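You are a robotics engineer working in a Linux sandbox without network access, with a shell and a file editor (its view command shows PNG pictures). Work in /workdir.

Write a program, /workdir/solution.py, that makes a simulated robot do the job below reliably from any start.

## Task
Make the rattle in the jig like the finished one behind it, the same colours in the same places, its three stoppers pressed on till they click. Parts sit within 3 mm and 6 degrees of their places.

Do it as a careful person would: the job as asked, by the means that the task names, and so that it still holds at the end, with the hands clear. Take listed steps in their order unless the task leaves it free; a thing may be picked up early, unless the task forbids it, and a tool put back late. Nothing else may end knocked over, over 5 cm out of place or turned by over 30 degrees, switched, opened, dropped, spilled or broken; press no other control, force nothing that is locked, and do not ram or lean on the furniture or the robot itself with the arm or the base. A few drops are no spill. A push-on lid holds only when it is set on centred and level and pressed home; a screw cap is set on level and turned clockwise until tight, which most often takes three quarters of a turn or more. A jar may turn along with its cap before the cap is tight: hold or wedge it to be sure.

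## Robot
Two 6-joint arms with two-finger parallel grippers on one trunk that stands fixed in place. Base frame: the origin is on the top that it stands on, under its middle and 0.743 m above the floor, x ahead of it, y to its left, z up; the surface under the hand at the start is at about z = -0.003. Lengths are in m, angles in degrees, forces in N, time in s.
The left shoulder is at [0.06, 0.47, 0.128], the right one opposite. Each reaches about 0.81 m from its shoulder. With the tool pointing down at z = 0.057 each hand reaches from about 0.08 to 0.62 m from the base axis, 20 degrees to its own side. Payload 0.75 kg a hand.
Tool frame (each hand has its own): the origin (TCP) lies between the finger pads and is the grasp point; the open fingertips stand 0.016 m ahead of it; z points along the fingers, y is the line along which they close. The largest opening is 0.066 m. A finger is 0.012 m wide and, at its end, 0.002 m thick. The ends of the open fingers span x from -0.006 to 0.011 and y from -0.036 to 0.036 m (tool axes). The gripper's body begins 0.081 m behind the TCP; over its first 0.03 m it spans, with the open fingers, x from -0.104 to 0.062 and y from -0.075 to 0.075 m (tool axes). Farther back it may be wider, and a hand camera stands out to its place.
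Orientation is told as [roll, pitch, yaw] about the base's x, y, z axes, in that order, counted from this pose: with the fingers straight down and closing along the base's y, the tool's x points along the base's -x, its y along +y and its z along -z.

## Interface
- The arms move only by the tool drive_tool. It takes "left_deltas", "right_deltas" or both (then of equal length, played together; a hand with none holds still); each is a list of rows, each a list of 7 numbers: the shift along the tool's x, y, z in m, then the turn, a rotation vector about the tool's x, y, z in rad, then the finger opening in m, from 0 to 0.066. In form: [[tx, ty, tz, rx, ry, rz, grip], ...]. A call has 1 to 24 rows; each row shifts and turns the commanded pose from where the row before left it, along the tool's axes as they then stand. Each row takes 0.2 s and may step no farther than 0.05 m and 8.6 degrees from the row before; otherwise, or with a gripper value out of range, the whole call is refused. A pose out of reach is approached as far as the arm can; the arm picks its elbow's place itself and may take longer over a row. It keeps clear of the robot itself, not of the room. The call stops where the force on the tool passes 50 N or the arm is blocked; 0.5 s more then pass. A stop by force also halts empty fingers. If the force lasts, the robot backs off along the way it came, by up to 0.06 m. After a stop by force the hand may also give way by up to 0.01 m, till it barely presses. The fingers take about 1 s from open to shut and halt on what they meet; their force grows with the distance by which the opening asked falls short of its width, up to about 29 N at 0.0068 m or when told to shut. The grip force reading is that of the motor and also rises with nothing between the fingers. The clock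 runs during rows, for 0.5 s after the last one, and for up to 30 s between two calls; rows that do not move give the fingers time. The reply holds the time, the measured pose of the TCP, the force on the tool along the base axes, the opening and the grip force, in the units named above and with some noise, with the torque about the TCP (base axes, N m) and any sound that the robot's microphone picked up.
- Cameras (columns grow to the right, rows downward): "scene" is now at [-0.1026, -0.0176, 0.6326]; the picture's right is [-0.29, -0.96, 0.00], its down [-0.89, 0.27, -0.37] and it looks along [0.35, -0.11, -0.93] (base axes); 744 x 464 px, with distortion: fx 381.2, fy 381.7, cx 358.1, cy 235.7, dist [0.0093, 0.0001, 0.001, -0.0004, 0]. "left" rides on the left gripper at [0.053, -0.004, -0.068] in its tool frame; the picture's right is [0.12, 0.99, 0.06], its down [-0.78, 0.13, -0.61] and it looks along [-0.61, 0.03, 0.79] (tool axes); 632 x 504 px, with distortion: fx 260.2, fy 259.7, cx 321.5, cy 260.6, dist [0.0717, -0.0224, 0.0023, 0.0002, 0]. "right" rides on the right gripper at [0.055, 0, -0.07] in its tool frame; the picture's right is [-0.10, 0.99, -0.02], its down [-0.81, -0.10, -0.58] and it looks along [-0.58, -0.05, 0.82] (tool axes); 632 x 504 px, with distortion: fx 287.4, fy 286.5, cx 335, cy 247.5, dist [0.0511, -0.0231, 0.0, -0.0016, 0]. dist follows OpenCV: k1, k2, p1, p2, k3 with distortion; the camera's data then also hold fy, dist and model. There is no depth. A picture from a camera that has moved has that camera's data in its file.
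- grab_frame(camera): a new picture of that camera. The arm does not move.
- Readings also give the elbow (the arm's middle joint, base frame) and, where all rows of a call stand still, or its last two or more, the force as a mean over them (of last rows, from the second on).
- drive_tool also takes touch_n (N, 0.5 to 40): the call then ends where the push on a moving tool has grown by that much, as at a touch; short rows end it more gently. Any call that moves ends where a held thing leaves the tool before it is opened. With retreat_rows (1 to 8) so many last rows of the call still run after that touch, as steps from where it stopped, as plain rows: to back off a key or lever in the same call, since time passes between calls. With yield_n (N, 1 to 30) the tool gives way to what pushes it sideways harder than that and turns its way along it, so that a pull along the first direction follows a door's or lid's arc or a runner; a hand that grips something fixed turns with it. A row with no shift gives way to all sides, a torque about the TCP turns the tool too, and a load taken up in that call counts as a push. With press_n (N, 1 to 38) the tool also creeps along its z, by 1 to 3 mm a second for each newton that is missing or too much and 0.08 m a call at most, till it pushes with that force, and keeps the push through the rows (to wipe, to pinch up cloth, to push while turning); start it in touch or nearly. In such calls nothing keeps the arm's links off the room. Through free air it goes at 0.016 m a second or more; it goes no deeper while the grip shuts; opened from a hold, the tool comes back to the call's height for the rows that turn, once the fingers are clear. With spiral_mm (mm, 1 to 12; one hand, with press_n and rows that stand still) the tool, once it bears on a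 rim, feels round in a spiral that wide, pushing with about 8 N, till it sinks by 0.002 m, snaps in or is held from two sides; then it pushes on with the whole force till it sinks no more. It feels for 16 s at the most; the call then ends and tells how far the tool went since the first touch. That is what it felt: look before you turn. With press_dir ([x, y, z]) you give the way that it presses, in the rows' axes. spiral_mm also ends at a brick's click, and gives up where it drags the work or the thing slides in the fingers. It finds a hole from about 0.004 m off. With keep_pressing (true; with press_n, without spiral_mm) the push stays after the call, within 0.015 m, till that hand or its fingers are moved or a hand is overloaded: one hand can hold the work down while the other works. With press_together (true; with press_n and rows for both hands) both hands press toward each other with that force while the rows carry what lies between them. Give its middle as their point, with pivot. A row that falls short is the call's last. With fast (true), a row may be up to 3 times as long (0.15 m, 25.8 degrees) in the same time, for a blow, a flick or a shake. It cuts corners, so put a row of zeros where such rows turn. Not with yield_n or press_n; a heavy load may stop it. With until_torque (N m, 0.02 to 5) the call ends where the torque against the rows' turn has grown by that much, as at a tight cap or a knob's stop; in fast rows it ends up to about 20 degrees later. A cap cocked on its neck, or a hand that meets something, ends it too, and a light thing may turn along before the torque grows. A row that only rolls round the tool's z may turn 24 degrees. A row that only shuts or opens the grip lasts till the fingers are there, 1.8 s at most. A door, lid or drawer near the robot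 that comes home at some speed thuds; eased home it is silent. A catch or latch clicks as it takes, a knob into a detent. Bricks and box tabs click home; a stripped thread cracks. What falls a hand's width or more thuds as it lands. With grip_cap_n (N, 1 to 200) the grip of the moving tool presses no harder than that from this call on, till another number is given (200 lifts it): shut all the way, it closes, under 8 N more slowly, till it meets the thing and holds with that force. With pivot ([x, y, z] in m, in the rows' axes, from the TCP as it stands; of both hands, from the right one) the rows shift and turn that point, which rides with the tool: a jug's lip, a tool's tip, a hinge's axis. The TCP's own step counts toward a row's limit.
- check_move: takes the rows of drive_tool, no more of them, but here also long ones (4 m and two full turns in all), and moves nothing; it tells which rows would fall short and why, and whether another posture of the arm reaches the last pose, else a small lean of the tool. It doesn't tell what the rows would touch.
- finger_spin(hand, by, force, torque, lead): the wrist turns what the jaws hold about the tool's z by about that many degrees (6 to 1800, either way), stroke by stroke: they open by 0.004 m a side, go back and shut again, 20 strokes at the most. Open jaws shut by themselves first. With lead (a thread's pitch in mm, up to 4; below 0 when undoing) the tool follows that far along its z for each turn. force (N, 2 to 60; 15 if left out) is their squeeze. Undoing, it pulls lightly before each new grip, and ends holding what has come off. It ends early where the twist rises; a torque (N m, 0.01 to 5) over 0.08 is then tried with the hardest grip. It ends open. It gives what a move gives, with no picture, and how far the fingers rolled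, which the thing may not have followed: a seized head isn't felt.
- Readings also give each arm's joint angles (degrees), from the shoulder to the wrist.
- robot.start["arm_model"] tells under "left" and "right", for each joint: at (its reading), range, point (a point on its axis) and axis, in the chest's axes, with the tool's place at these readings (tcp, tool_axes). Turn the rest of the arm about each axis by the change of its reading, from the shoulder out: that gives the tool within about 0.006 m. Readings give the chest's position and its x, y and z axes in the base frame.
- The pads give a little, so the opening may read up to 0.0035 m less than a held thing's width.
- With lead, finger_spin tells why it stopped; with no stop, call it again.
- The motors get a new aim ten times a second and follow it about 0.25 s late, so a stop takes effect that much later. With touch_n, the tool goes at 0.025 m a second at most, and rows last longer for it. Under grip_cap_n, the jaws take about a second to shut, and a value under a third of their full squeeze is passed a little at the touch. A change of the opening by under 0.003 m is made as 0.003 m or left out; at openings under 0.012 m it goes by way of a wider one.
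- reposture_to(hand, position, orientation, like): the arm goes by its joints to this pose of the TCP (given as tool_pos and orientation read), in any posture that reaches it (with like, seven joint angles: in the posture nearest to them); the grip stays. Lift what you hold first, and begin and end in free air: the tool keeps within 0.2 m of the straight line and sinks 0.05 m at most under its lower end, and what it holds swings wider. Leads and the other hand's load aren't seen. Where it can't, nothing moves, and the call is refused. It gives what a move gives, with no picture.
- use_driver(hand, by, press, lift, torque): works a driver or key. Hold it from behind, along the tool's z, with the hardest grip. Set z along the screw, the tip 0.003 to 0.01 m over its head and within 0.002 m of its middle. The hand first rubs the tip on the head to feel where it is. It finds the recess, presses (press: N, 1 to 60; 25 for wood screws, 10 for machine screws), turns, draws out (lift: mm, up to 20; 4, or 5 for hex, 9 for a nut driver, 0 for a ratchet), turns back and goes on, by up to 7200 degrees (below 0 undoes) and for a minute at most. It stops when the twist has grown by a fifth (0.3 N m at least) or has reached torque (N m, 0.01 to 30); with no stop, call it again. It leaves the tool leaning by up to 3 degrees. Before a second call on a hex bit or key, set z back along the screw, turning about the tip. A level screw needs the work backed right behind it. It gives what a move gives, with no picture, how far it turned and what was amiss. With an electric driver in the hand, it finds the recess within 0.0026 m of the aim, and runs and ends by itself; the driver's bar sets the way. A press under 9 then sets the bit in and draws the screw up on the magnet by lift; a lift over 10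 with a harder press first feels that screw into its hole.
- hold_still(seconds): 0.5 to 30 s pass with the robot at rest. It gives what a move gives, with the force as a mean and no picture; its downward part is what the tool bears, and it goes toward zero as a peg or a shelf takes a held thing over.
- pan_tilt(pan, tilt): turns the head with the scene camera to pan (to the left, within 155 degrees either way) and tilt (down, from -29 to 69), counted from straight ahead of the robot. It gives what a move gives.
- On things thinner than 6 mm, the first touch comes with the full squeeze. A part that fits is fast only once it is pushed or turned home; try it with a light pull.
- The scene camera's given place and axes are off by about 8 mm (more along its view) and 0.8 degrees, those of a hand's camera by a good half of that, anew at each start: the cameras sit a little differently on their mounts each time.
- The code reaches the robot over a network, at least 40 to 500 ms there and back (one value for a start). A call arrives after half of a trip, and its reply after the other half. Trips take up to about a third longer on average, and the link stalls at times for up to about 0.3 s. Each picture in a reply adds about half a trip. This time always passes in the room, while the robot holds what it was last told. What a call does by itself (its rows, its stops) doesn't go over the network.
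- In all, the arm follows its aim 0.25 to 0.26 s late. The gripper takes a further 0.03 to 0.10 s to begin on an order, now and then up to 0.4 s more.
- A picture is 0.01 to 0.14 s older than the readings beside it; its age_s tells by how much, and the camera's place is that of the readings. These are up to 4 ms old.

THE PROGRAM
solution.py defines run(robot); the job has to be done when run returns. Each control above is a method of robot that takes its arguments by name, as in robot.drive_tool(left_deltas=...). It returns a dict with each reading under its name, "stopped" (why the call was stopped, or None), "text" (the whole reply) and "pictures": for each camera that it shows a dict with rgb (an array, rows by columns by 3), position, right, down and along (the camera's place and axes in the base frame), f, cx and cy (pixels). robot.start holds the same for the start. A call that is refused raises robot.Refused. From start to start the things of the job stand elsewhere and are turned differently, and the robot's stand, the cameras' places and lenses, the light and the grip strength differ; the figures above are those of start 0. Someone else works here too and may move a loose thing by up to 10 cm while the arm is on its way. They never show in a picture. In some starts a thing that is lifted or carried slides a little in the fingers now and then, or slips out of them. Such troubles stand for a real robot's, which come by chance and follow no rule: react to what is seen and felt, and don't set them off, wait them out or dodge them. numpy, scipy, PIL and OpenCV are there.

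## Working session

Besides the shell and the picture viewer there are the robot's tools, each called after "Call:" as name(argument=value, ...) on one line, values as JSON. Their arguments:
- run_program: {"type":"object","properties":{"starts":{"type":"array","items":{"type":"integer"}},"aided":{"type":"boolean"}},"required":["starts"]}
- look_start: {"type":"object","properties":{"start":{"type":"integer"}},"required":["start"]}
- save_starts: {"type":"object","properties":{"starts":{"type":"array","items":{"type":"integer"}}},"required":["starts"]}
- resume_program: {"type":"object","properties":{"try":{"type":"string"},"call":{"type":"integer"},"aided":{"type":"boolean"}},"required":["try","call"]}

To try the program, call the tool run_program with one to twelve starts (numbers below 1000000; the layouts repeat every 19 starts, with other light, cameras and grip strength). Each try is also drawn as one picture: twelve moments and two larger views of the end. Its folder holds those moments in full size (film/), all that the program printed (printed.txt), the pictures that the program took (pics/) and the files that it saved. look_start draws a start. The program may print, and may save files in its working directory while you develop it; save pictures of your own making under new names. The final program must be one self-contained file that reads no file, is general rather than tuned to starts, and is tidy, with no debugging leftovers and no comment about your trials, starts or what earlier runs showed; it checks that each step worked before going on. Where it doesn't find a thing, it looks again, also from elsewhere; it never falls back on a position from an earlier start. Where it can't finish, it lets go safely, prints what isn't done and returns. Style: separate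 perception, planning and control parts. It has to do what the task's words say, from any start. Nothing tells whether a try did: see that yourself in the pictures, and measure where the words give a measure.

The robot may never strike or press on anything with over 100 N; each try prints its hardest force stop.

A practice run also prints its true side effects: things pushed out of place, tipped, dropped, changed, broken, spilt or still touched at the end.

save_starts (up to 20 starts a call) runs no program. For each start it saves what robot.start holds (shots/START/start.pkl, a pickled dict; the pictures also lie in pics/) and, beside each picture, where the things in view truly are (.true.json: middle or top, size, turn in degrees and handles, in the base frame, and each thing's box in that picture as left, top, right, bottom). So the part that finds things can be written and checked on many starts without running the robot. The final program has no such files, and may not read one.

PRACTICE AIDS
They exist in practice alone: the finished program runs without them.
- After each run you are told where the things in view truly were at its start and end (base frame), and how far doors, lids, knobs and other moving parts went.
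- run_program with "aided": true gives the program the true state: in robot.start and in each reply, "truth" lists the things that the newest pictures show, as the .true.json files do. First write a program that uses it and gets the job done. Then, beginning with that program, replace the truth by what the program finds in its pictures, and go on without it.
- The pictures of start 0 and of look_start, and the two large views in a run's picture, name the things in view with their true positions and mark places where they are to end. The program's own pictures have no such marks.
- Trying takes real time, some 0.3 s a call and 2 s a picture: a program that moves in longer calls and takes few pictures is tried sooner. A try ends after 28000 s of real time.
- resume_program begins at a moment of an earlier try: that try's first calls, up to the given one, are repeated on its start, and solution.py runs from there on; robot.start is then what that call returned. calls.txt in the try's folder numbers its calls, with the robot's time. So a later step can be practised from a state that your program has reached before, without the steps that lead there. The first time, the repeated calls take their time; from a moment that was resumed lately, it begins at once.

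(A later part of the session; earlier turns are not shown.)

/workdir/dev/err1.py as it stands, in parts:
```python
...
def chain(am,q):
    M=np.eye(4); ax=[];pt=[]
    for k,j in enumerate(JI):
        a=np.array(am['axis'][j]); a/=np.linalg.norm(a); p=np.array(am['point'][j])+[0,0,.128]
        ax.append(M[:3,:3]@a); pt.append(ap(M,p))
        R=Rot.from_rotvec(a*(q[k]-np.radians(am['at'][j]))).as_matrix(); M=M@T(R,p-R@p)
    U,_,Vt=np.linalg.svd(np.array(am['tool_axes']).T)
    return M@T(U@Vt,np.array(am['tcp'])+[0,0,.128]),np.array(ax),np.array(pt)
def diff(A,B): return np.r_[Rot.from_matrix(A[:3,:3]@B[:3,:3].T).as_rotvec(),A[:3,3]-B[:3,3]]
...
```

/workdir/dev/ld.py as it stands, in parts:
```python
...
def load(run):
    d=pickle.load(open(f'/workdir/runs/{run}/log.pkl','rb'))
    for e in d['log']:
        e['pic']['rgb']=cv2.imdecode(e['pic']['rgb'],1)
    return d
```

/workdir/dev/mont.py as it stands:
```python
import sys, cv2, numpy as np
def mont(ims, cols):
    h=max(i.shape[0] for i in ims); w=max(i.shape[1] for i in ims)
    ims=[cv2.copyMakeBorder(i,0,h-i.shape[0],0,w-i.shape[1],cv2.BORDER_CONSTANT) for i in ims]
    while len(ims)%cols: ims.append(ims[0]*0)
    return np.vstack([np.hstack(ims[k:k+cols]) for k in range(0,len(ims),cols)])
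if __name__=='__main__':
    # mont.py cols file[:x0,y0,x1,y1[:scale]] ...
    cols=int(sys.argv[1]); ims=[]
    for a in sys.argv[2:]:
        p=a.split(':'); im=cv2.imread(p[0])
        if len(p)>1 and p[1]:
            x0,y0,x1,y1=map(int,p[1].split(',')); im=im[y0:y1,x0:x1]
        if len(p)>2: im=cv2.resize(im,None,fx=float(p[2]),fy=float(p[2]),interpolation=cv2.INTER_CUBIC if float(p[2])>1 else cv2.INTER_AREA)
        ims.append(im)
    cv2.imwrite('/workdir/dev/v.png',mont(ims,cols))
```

Call:
run_program(starts=[2,12], aided=true)

```text
start 2: the program ran to its end; ended at 224 s after 202 calls; force stops 0; side effects: none; picture: runs/008_start2/film.png
truly, at the start (base frame, m): red bottle top middle [0.362, 0.239, 0.021], turned -72.0 degrees; white bead middle [0.187, -0.338, 0.017], turned 72.0 degrees; yellow bottle top middle [0.302, 0.231, 0.021], turned -74.0 degrees; green bottle top middle [0.368, 0.178, 0.021], turned 108.0 degrees; black bead middle [0.304, -0.263, 0.005], turned -81.0 degrees; red bottle top middle [0.306, 0.173, 0.021], turned 109.0 degrees; yellow bottle top middle [0.373, 0.119, 0.021], turned -72.0 degrees; blue bead middle [0.435, -0.51, 0.005], turned -96.0 degrees; green bottle top middle [0.314, 0.113, 0.021], turned -90.0 degrees; stopper middle [0.243, -0.368, 0.017], turned -177.0 degrees; stopper middle [0.252, -0.429, 0.017], turned -34.0 degrees; stopper middle [0.261, -0.463, 0.017], turned -52.0 degrees; bottle top board middle [0.337, 0.175, 0.01], turned -84.0 degrees; rattle stick middle [0.325, -0.102, 0.033], turned -93.0 degrees; finished rattle middle [0.555, -0.113, 0.106], turned -93.0 degrees; bead board middle [0.243, -0.413, 0.006], turned -88.0 degrees
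truly, at the end (base frame, m): red bottle top middle [0.362, 0.239, 0.021], turned -72.0 degrees; white bead middle [0.187, -0.338, 0.017], turned 72.0 degrees; yellow bottle top middle [0.302, 0.231, 0.021], turned -74.0 degrees; green bottle top middle [0.368, 0.178, 0.021], turned 108.0 degrees; black bead middle [0.304, -0.263, 0.005], turned -81.0 degrees; red bottle top middle [0.306, 0.173, 0.021], turned 109.0 degrees; yellow bottle top middle [0.373, 0.119, 0.021], turned -72.0 degrees; blue bead middle [0.435, -0.51, 0.005], turned -96.0 degrees; green bottle top middle [0.314, 0.113, 0.021], turned -90.0 degrees; stopper middle [0.243, -0.368, 0.017], turned -177.0 degrees; stopper middle [0.252, -0.429, 0.017], turned -34.0 degrees; stopper middle [0.261, -0.463, 0.017], turned -52.0 degrees; bead board middle [0.243, -0.413, 0.006], turned -88.0 degrees; rattle stick middle [0.325, -0.102, 0.033], turned -93.0 degrees; bottle top board middle [0.337, 0.175, 0.01], turned -84.0 degrees; finished rattle middle [0.555, -0.113, 0.106], turned -93.0 degrees
d; short by 0.026 m and 0.0 degrees)', "left joints allow a turn about the tool's z of": [200.0, -140.0], 'head pan, tilt': [-6.3, 52.8], 'truth': [{'name': 'red bottle top', 'centre': [0.362, 0.239, 0.021], 'size': [0.031, 0.029, 0.006], 'yaw': -72.0, 'tilt': 0, 'foot_top_z': [0.018, 0.024]}, {'name': 'white bead', 'centre': [0.187, -0.338, 0.017], 'size': [0.016, 0.016, 0.015], 'yaw': 72.0, 'tilt': 0, 'foot_top_z': [0.009, 0.024]}, {'name': 'yellow bottle top', 'centre': [0.302, 0.231, 0.021], 'size': [0.031, 0.029, 0.006], 'yaw': -74.0, 'tilt': 0, 'foot_top_z': [0.018, 0.024]}, {'name': 'green bottle top', 'centre': [0.368, 0.178, 0.021], 'size': [0.031, 0.029, 0.006], 'yaw': 108.0, 'tilt': 0, 'foot_top_z':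 [0.018, 0.024]}, {'name': 'black bead', 'centre': [0.304, -0.263, 0.005], 'size': [0.016, 0.016, 0.015], 'yaw': -81.0, 'tilt': 0, 'foot_top_z': [-0.002, 0.013]}, {'name': 'red bottle top', 'centre': [0.306, 0.173, 0.021], 'size': [0.031, 0.029, 0.006], 'yaw': 109.0, 'tilt': 0, 'foot_top_z': [0.018, 0.024]}, {'name': 'yellow bottle top', 'centre': [0.373, 0.119, 0.021], 'size': [0.031, 0.029, 0.006], 'yaw': -72.0, 'tilt': 0, 'foot_top_z': [0.018, 0.024]}, {'name': 'blue bead', 'centre': [0.435, -0.51, 0.005], 'size': [0.016, 0.016, 0.015], 'yaw': -96.0, 'tilt': 0, 'foot_top_z': [-0.002, 0.013]}, {'name': 'green bottle top', 'centre': [0.314, 0.113, 0.021], 'size': [0.031, 0.029, 0.006], 'yaw': -90.0, 'tilt': 0, 'foot_top_z': [0.018, 0.024]}, {'name': 'stopper', 'centre': [0.243, -0.368, 0.017], 'size': [0.015, 0.015, 0.015], 'yaw': -177.0, 'tilt': 0, 'foot_top_z': [0.009, 0.024]}, {'name': 'stopper', 'centre': [0.252, -0.429, 0.017], 'size': [0.015, 0.015, 0.015], 'yaw': -34.0, 'tilt': 0, 'foot_top_z': [0.009, 0.024]}, {'name': 'stopper', 'centre': [0.261, -0.463, 0.017], 'size': [0.015, 0.015, 0.015], 'yaw': -52.0, 'tilt': 0, 'foot_top_z': [0.009, 0.024]}, {'name': 'bead board', 'centre': [0.243, -0.413, 0.006], 'size': [0.172, 0.115, 0.017], 'yaw': -88.0, 'tilt': 0, 'foot_top_z': [-0.002, 0.015]}, {'name': 'rattle stick', 'centre': [0.325, -0.102, 0.033], 'size': [0.258, 0.042, 0.051], 'yaw': -93.0, 'tilt': 0, 'foot_top_z': [0.007, 0.059]}, {'name': 'bottle top board', 'centre': [0.337, 0.175, 0.01], 'size': [0.172, 0.115, 0.025], 'yaw': -84.0, 'tilt': 0, 'foot_top_z': [-0.002, 0.023]}, {'name': 'finished rattle', 'centre': [0.555, -0.113, 0.106], 'size': [0.27, 0.044, 0.061], 'yaw': -93.0, 'tilt': 20, 'foot_top_z': [0.07, 0.142]}], 'pictures': {}}

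start 12: the program ran to its end; ended at 203 s after 202 calls; force stops 0; side effects: none; picture: runs/008_start12/film.png
truly, at the start (base frame, m): red bottle top middle [0.198, 0.201, 0.015], turned -104.0 degrees; white bead middle [0.454, -0.242, -0.001], turned -123.0 degrees; yellow bottle top middle [0.203, 0.147, 0.015], turned -81.0 degrees; green bottle top middle [0.131, 0.254, 0.015], turned -74.0 degrees; black bead middle [0.437, -0.367, -0.001], turned -168.0 degrees; red bottle top middle [0.136, 0.197, 0.015], turned -88.0 degrees; yellow bottle top middle [0.143, 0.14, 0.015], turned -92.0 degrees; blue bead middle [0.29, -0.275, -0.001], turned 142.0 degrees; green bottle top middle [0.192, 0.261, 0.015], turned -61.0 degrees; stopper middle [0.368, -0.261, -0.001], turned 153.0 degrees; stopper middle [0.336, -0.346, 0.01], turned 116.0 degrees; stopper middle [0.345, -0.425, 0.01], turned 131.0 degrees; rattle stick middle [0.301, -0.081, 0.026], turned -83.0 degrees; finished rattle middle [0.53, -0.054, 0.1], turned -83.0 degrees; bottle top board middle [0.168, 0.2, 0.004], turned -85.0 degrees; bead board middle [0.311, -0.386, 0.0], turned -66.0 degrees
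truly, at the end (base frame, m): red bottle top middle [0.198, 0.201, 0.015], turned -104.0 degrees; white bead middle [0.454, -0.242, -0.001], turned -123.0 degrees; yellow bottle top middle [0.203, 0.147, 0.015], turned -81.0 degrees; green bottle top middle [0.131, 0.254, 0.015], turned -74.0 degrees; black bead middle [0.437, -0.367, -0.001], turned -168.0 degrees; red bottle top middle [0.136, 0.197, 0.015], turned -88.0 degrees; yellow bottle top middle [0.143, 0.14, 0.015], turned -92.0 degrees; blue bead middle [0.29, -0.275, -0.001], turned 142.0 degrees; green bottle top middle [0.192, 0.261, 0.015], turned -61.0 degrees; stopper middle [0.368, -0.261, -0.001], turned 153.0 degrees; stopper middle [0.336, -0.346, 0.01], turned 116.0 degrees; stopper middle [0.345, -0.425, 0.01], turned 131.0 degrees; rattle stick middle [0.301, -0.081, 0.026], turned -83.0 degrees; finished rattle middle [0.53, -0.054, 0.1], turned -83.0 degrees; bottle top board middle [0.168, 0.2, 0.004], turned -85.0 degrees; bead board middle [0.311, -0.386, 0.0], turned -66.0 degrees
tretched; short by 0.025 m and 0.0 degrees)', "left joints allow a turn about the tool's z of": [200.0, -140.0], 'head pan, tilt': [-9.1, 53.0], 'truth': [{'name': 'red bottle top', 'centre': [0.198, 0.201, 0.015], 'size': [0.03, 0.028, 0.006], 'yaw': -104.0, 'tilt': 0, 'foot_top_z': [0.012, 0.018]}, {'name': 'white bead', 'centre': [0.454, -0.242, -0.001], 'size': [0.015, 0.015, 0.015], 'yaw': -123.0, 'tilt': 0, 'foot_top_z': [-0.008, 0.007]}, {'name': 'yellow bottle top', 'centre': [0.203, 0.147, 0.015], 'size': [0.03, 0.028, 0.006], 'yaw': -81.0, 'tilt': 0, 'foot_top_z': [0.012, 0.018]}, {'name': 'green bottle top', 'centre': [0.131, 0.254, 0.015], 'size': [0.03, 0.028, 0.006], 'yaw': -74.0, 'tilt': 0, 'foot_top_z':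 [0.012, 0.018]}, {'name': 'black bead', 'centre': [0.437, -0.367, -0.001], 'size': [0.015, 0.015, 0.015], 'yaw': -168.0, 'tilt': 0, 'foot_top_z': [-0.008, 0.007]}, {'name': 'red bottle top', 'centre': [0.136, 0.197, 0.015], 'size': [0.03, 0.028, 0.006], 'yaw': -88.0, 'tilt': 0, 'foot_top_z': [0.012, 0.018]}, {'name': 'yellow bottle top', 'centre': [0.143, 0.14, 0.015], 'size': [0.03, 0.028, 0.006], 'yaw': -92.0, 'tilt': 0, 'foot_top_z': [0.012, 0.018]}, {'name': 'blue bead', 'centre': [0.29, -0.275, -0.001], 'size': [0.015, 0.015, 0.015], 'yaw': 142.0, 'tilt': 0, 'foot_top_z': [-0.008, 0.007]}, {'name': 'green bottle top', 'centre': [0.192, 0.261, 0.015], 'size': [0.03, 0.028, 0.006], 'yaw': -61.0, 'tilt': 0, 'foot_top_z': [0.012, 0.018]}, {'name': 'stopper', 'centre': [0.368, -0.261, -0.001], 'size': [0.015, 0.015, 0.015], 'yaw': 153.0, 'tilt': 0, 'foot_top_z': [-0.008, 0.007]}, {'name': 'stopper', 'centre': [0.336, -0.346, 0.01], 'size': [0.015, 0.015, 0.015], 'yaw': 116.0, 'tilt': 0, 'foot_top_z': [0.003, 0.018]}, {'name': 'stopper', 'centre': [0.345, -0.425, 0.01], 'size': [0.015, 0.015, 0.015], 'yaw': 131.0, 'tilt': 0, 'foot_top_z': [0.003, 0.018]}, {'name': 'rattle stick', 'centre': [0.301, -0.081, 0.026], 'size': [0.25, 0.041, 0.05], 'yaw': -83.0, 'tilt': 0, 'foot_top_z': [0.001, 0.051]}, {'name': 'finished rattle', 'centre': [0.53, -0.054, 0.1], 'size': [0.27, 0.044, 0.061], 'yaw': -83.0, 'tilt': 20, 'foot_top_z': [0.064, 0.137]}, {'name': 'bottle top board', 'centre': [0.168, 0.2, 0.004], 'size': [0.167, 0.111, 0.024], 'yaw': -85.0, 'tilt': 0, 'foot_top_z': [-0.008, 0.016]}, {'name': 'bead board', 'centre': [0.311, -0.386, 0.0], 'size': [0.167, 0.111, 0.017], 'yaw': -66.0, 'tilt': 0, 'foot_top_z': [-0.008, 0.009]}], 'pictures': {}}
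```

```bash
cd /workdir/dev; cut -c1-800 ../runs/008_start2/printed.txt | head -1; cat > fr.py <<'EOF'
from err1 import *
np.set_printoptions(precision=2)
for run in ('008_start2','008_start12'):
    log,am=pickle.load(open(f'../runs/{run}/log.pkl','rb'))
    for k in range(3):
        L=log[67*k:67*k+67]; c=np.degrees([e[3] for e in L]); q=np.degrees([e[4] for e in L]); st=np.array([e[2] for e in L])[1:]==0
        out=[]
        for j in range(6):
            def f(x):
                e=c[1:,j]-x[0]-q[:-1,j]; return (q[:-1,j]+x[2]*(e-np.clip(e,-x[1],x[1]))+x[3]*np.clip(e,-x[1],x[1])-q[1:,j])[st]
            r=least_squares(f,[0,.3,1,0],loss='soft_l1',f_scale=.05); out.append([*r.x,r.fun.std(),np.std(np.diff(q[:,j])[~st])])
        o=np.array(out).T; print(run,k,'bias',o[0],'dead',o[1],'gain',o[2],'creep',o[3],'rms',o[4],'still',o[5])
EOF
python3 fr.py; python3 -c "import matplotlib; print(matplotlib.__version__)"
```

```text
{'stopped': None, 'clock': 224.1, 'left_tool_pos': [0.5841, 0.2214, 0.1124], 'left_orientation': [1.3, -1.6, 0.9], 'left_ft_force': [-7.3, 2.2, 0.7], 'left_ft_torque': [-0.09, -0.27, 0.04], 'left_opening': 0.0659, 'left_finger_force': 0.1, 'left_joint angles': [26.0, 59.8, 0.0, 13.8, -2.0, 105.6, 26.3], 'left_elbow': [0.32, 0.3429, 0.2269], 'left hand out of reach, approached as far as the arm can': 'row 6 (row 6: the arm is stretched; short by 0.026 m and 0.0 degrees)', "left joints allow a turn about the tool's z of": [200.0, -140.0], 'head pan, tilt': [-6.3, 52.8], 'truth': [{'name': 'red bottle top', 'centre': [0.362, 0.239, 0.021], 'size': [0.031, 0.029, 0.006], 'yaw': -72.0, 'tilt': 0, 'foot_top_z': [0.018, 0.024]}, {'name': 'white bead', 'centre': [0.187, -0.338, 0.017], 'size': [0.
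008_start2 0 bias [-0.05 -0.38 -0.09  0.15 -0.05  0.08] dead [0.22 1.1  0.43 0.17 0.32 0.14] gain [0.92 0.8  0.92 0.95 0.93 0.92] creep [0.26 0.   0.29 0.11 0.27 0.06] rms [0.07 0.06 0.16 0.11 0.14 0.12] still [0.04 0.05 0.09 0.04 0.05 0.03]
008_start2 1 bias [-772.8  -151.89   -0.7  -804.51    0.     -0.26] dead [36.7   2.88  1.27 56.76  0.3  37.54] gain [-0.25 -0.01  0.08 -0.47 -0.    0.52] creep [ 36.6    2.94  -1.68  56.59   0.   -37.37] rms [ 769.22  257.53    4.87  760.29 1865.46  323.89] still [0.05 0.04 0.01 0.05 0.06 0.1 ]
008_start2 2 bias [-0.02  0.03 -0.15  0.19  0.12 -0.05] dead [0.38 0.84 0.48 0.3  0.1  0.26] gain [1.19 0.63 1.12 1.02 0.63 0.86] creep [ 0.52 -0.    0.1   0.29  0.1   0.48] rms [0.09 0.08 0.1  0.1  0.17 0.15] still [0.01 0.01 0.07 0.06 0.02 0.1 ]
008_start12 0 bias [-0.03 -0.52 -0.08  0.04 -0.11 -0.11] dead [0.18 1.17 0.59 0.26 0.31 0.21] gain [0.99 1.01 0.92 0.98 1.02 0.86] creep [0.22 0.   0.15 0.41 0.03 0.33] rms [0.05 0.04 0.13 0.09 0.15 0.12] still [0.02 0.07 0.04 0.03 0.07 0.05]
008_start12 1 bias [-0.11  0.02  0.    0.04 -0.01  0.31] dead [ 6.03  1.4   1.36 10.06  2.11 17.27] gain [ 0.25 -0.01 -0.01  0.07 -0.    0.34] creep [ -5.93   1.36   1.34 -10.03   2.1  -17.17] rms [0.22 0.13 0.23 0.19 0.41 0.43] still [0.01 0.02 0.02 0.02 0.04 0.02]
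008_start12 2 bias [-0.02 -0.17 -0.18  0.02  0.02  0.01] dead [0.13 0.85 0.37 0.19 0.43 0.33] gain [0.9  0.91 0.86 0.93 1.03 0.79] creep [0.09 0.01 0.03 0.19 0.29 0.46] rms [0.06 0.06 0.07 0.1  0.1  0.12] still [0.01 0.01 0.01 0.03 0.02 0.03]Traceback (most recent call last):
  File "<string>", line 1, in <module>
    import matplotlib; print(matplotlib.__version__)
    ^^^^^^^^^^^^^^^^^
ModuleNotFoundError: No module named 'matplotlib'
```

```bash
cd /workdir/dev; cat > plot.py <<'EOF'
import cv2,numpy as np
from mont import mont
COL=[(200,0,0),(0,0,220),(0,150,0),(0,150,220),(180,0,180),(150,150,0),(0,0,0),(120,120,120),(60,120,160),(255,150,100)]
def plot(series,title='',w=400,h=300,lines=False,xl=None,yl=None,cols=COL):
    im=np.full((h,w,3),255,np.uint8); X=np.concatenate([s[0] for s in series]); Y=np.concatenate([s[1] for s in series])
    xl=xl or (X.min(),X.max()+1e-9); yl=yl or (Y.min(),Y.max()+1e-9)
    f=lambda x,y:np.stack([(np.array(x)-xl[0])/(xl[1]-xl[0])*(w-50)+40,h-20-(np.array(y)-yl[0])/(yl[1]-yl[0])*(h-35)],-1).round().astype(np.int32)
    for l,a in ((xl,0),(yl,1)):
        st=10**np.floor(np.log10((l[1]-l[0])/4)); st*=next(m for m in (1,2,5,10) if (l[1]-l[0])/st/m<9)
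        for v in np.arange(np.ceil(l[0]/st),l[1]/st)*st:
            p=f([v,v],yl) if a==0 else f(xl,[v,v]); cv2.line(im,tuple(p[0]),tuple(p[1]),(220,220,220)); cv2.putText(im,f'{v:.3g}',(p[0][0]-10,h-5) if a==0 else (2,p[0][1]+4),0,.35,(0,0,0))
    for s,c in zip(series,cols):
        p=f(*s)
        if lines: cv2.polylines(im,[p],False,c,1,cv2.LINE_AA)
        else:
            for q in p: cv2.circle(im,tuple(q),2,c,-1)
    cv2.putText(im,title,(45,12),0,.45,(0,0,0)); return im
def show(ims,cols): cv2.imwrite('/workdir/dev/v.png',mont(ims,cols))
EOF
python3 -c "
from err1 import *
from plot import *
ims=[]
for j in range(6):
  S=[]
  for run in ('008_start2','008_start12'):
    log,am=pickle.load(open(f'../runs/{run}/log.pkl','rb'))
    for k in (0,2):
        L=log[67*k:67*k+67]; c=np.degrees([e[3] for e in L]); q=np.degrees([e[4] for e in L])
        S.append((np.diff(q[:,j]),c[1:,j]-q[1:,j]))
  ims.append(plot(S,f'joint {j}: lag vs motion',xl=(-1.2,1.2)))
show(ims,3)
"
```

```text
(no output)
```

View /workdir/dev/v.png

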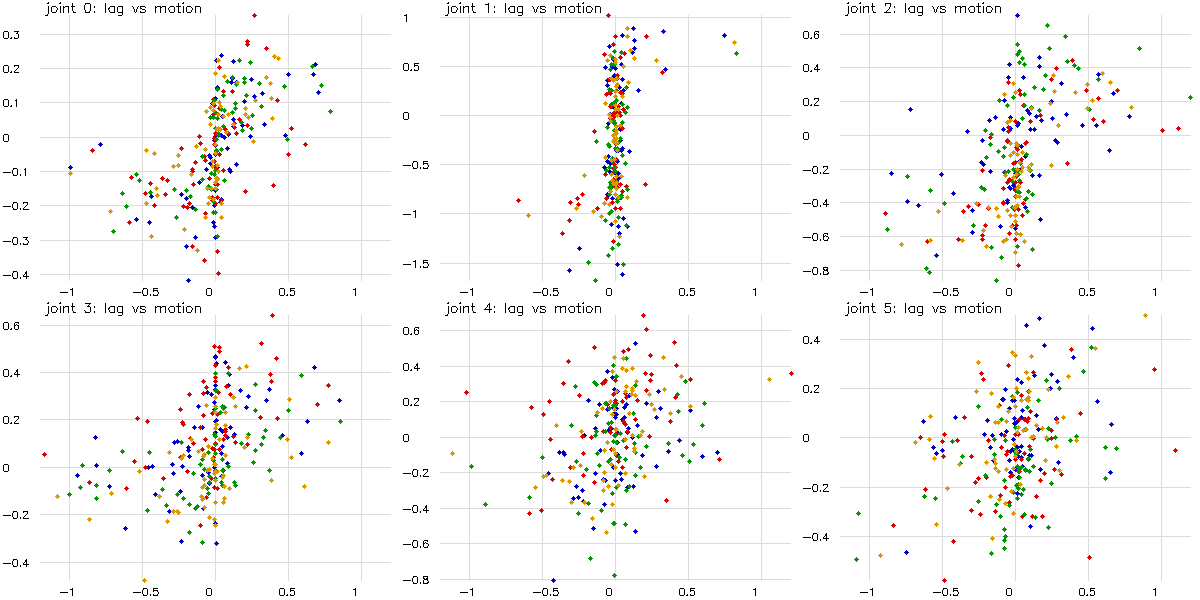

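```bash
cd /workdir/dev; python3 -c "
from err1 import *
from plot import *
np.set_printoptions(precision=2)
ims=[];ims2=[]; D=[]
for run in ('008_start2','008_start12'):
    log,am=pickle.load(open(f'../runs/{run}/log.pkl','rb'))
    for k in (0,2):
        L=log[67*k:67*k+67]; c=np.degrees([e[3] for e in L]); q=np.degrees([e[4] for e in L]); tau=[]
        for e in L:
            M,ax,pt=chain(am[e[0]],e[4]); Jv=np.cross(ax,M[:3,3]-pt); tau.append(-(Jv@e[7]+ax@e[8]))
        D.append((c,q,np.array(tau)))
        b=np.array([-0.02,-0.25,-0.1,0.08,0,0]); de=np.array([0.17,1.0,0.38,0.18,0.25,0.15])
        e=c[1:]-b-q[:-1]; r=q[:-1]+e-np.clip(e,-de,de)-q[1:]
        print((np.radians(r)@Jv).std(0)*1e3, np.corrcoef(r.T)[2,4].round(2), np.corrcoef(r.T)[0,3].round(2))
for j in (0,1,2,4):
  ims.append(plot([(c[:,j]-q[:,j],t[:,j]) for c,q,t in D],f'joint {j}: torque vs lag',w=330,h=260))
  ims2.append(plot([(np.diff(q[:,j]),t[1:,j]) for c,q,t in D],f'joint {j}: torque vs motion',w=330,h=260))
show(ims+ims2,4)
"
```

```text
[0.51 0.54 0.97] -0.73 -0.48
[0.64 0.58 0.71] -0.37 -0.46
[0.47 0.58 0.98] -0.51 -0.44
[0.46 0.48 0.6 ] -0.17 -0.48
```

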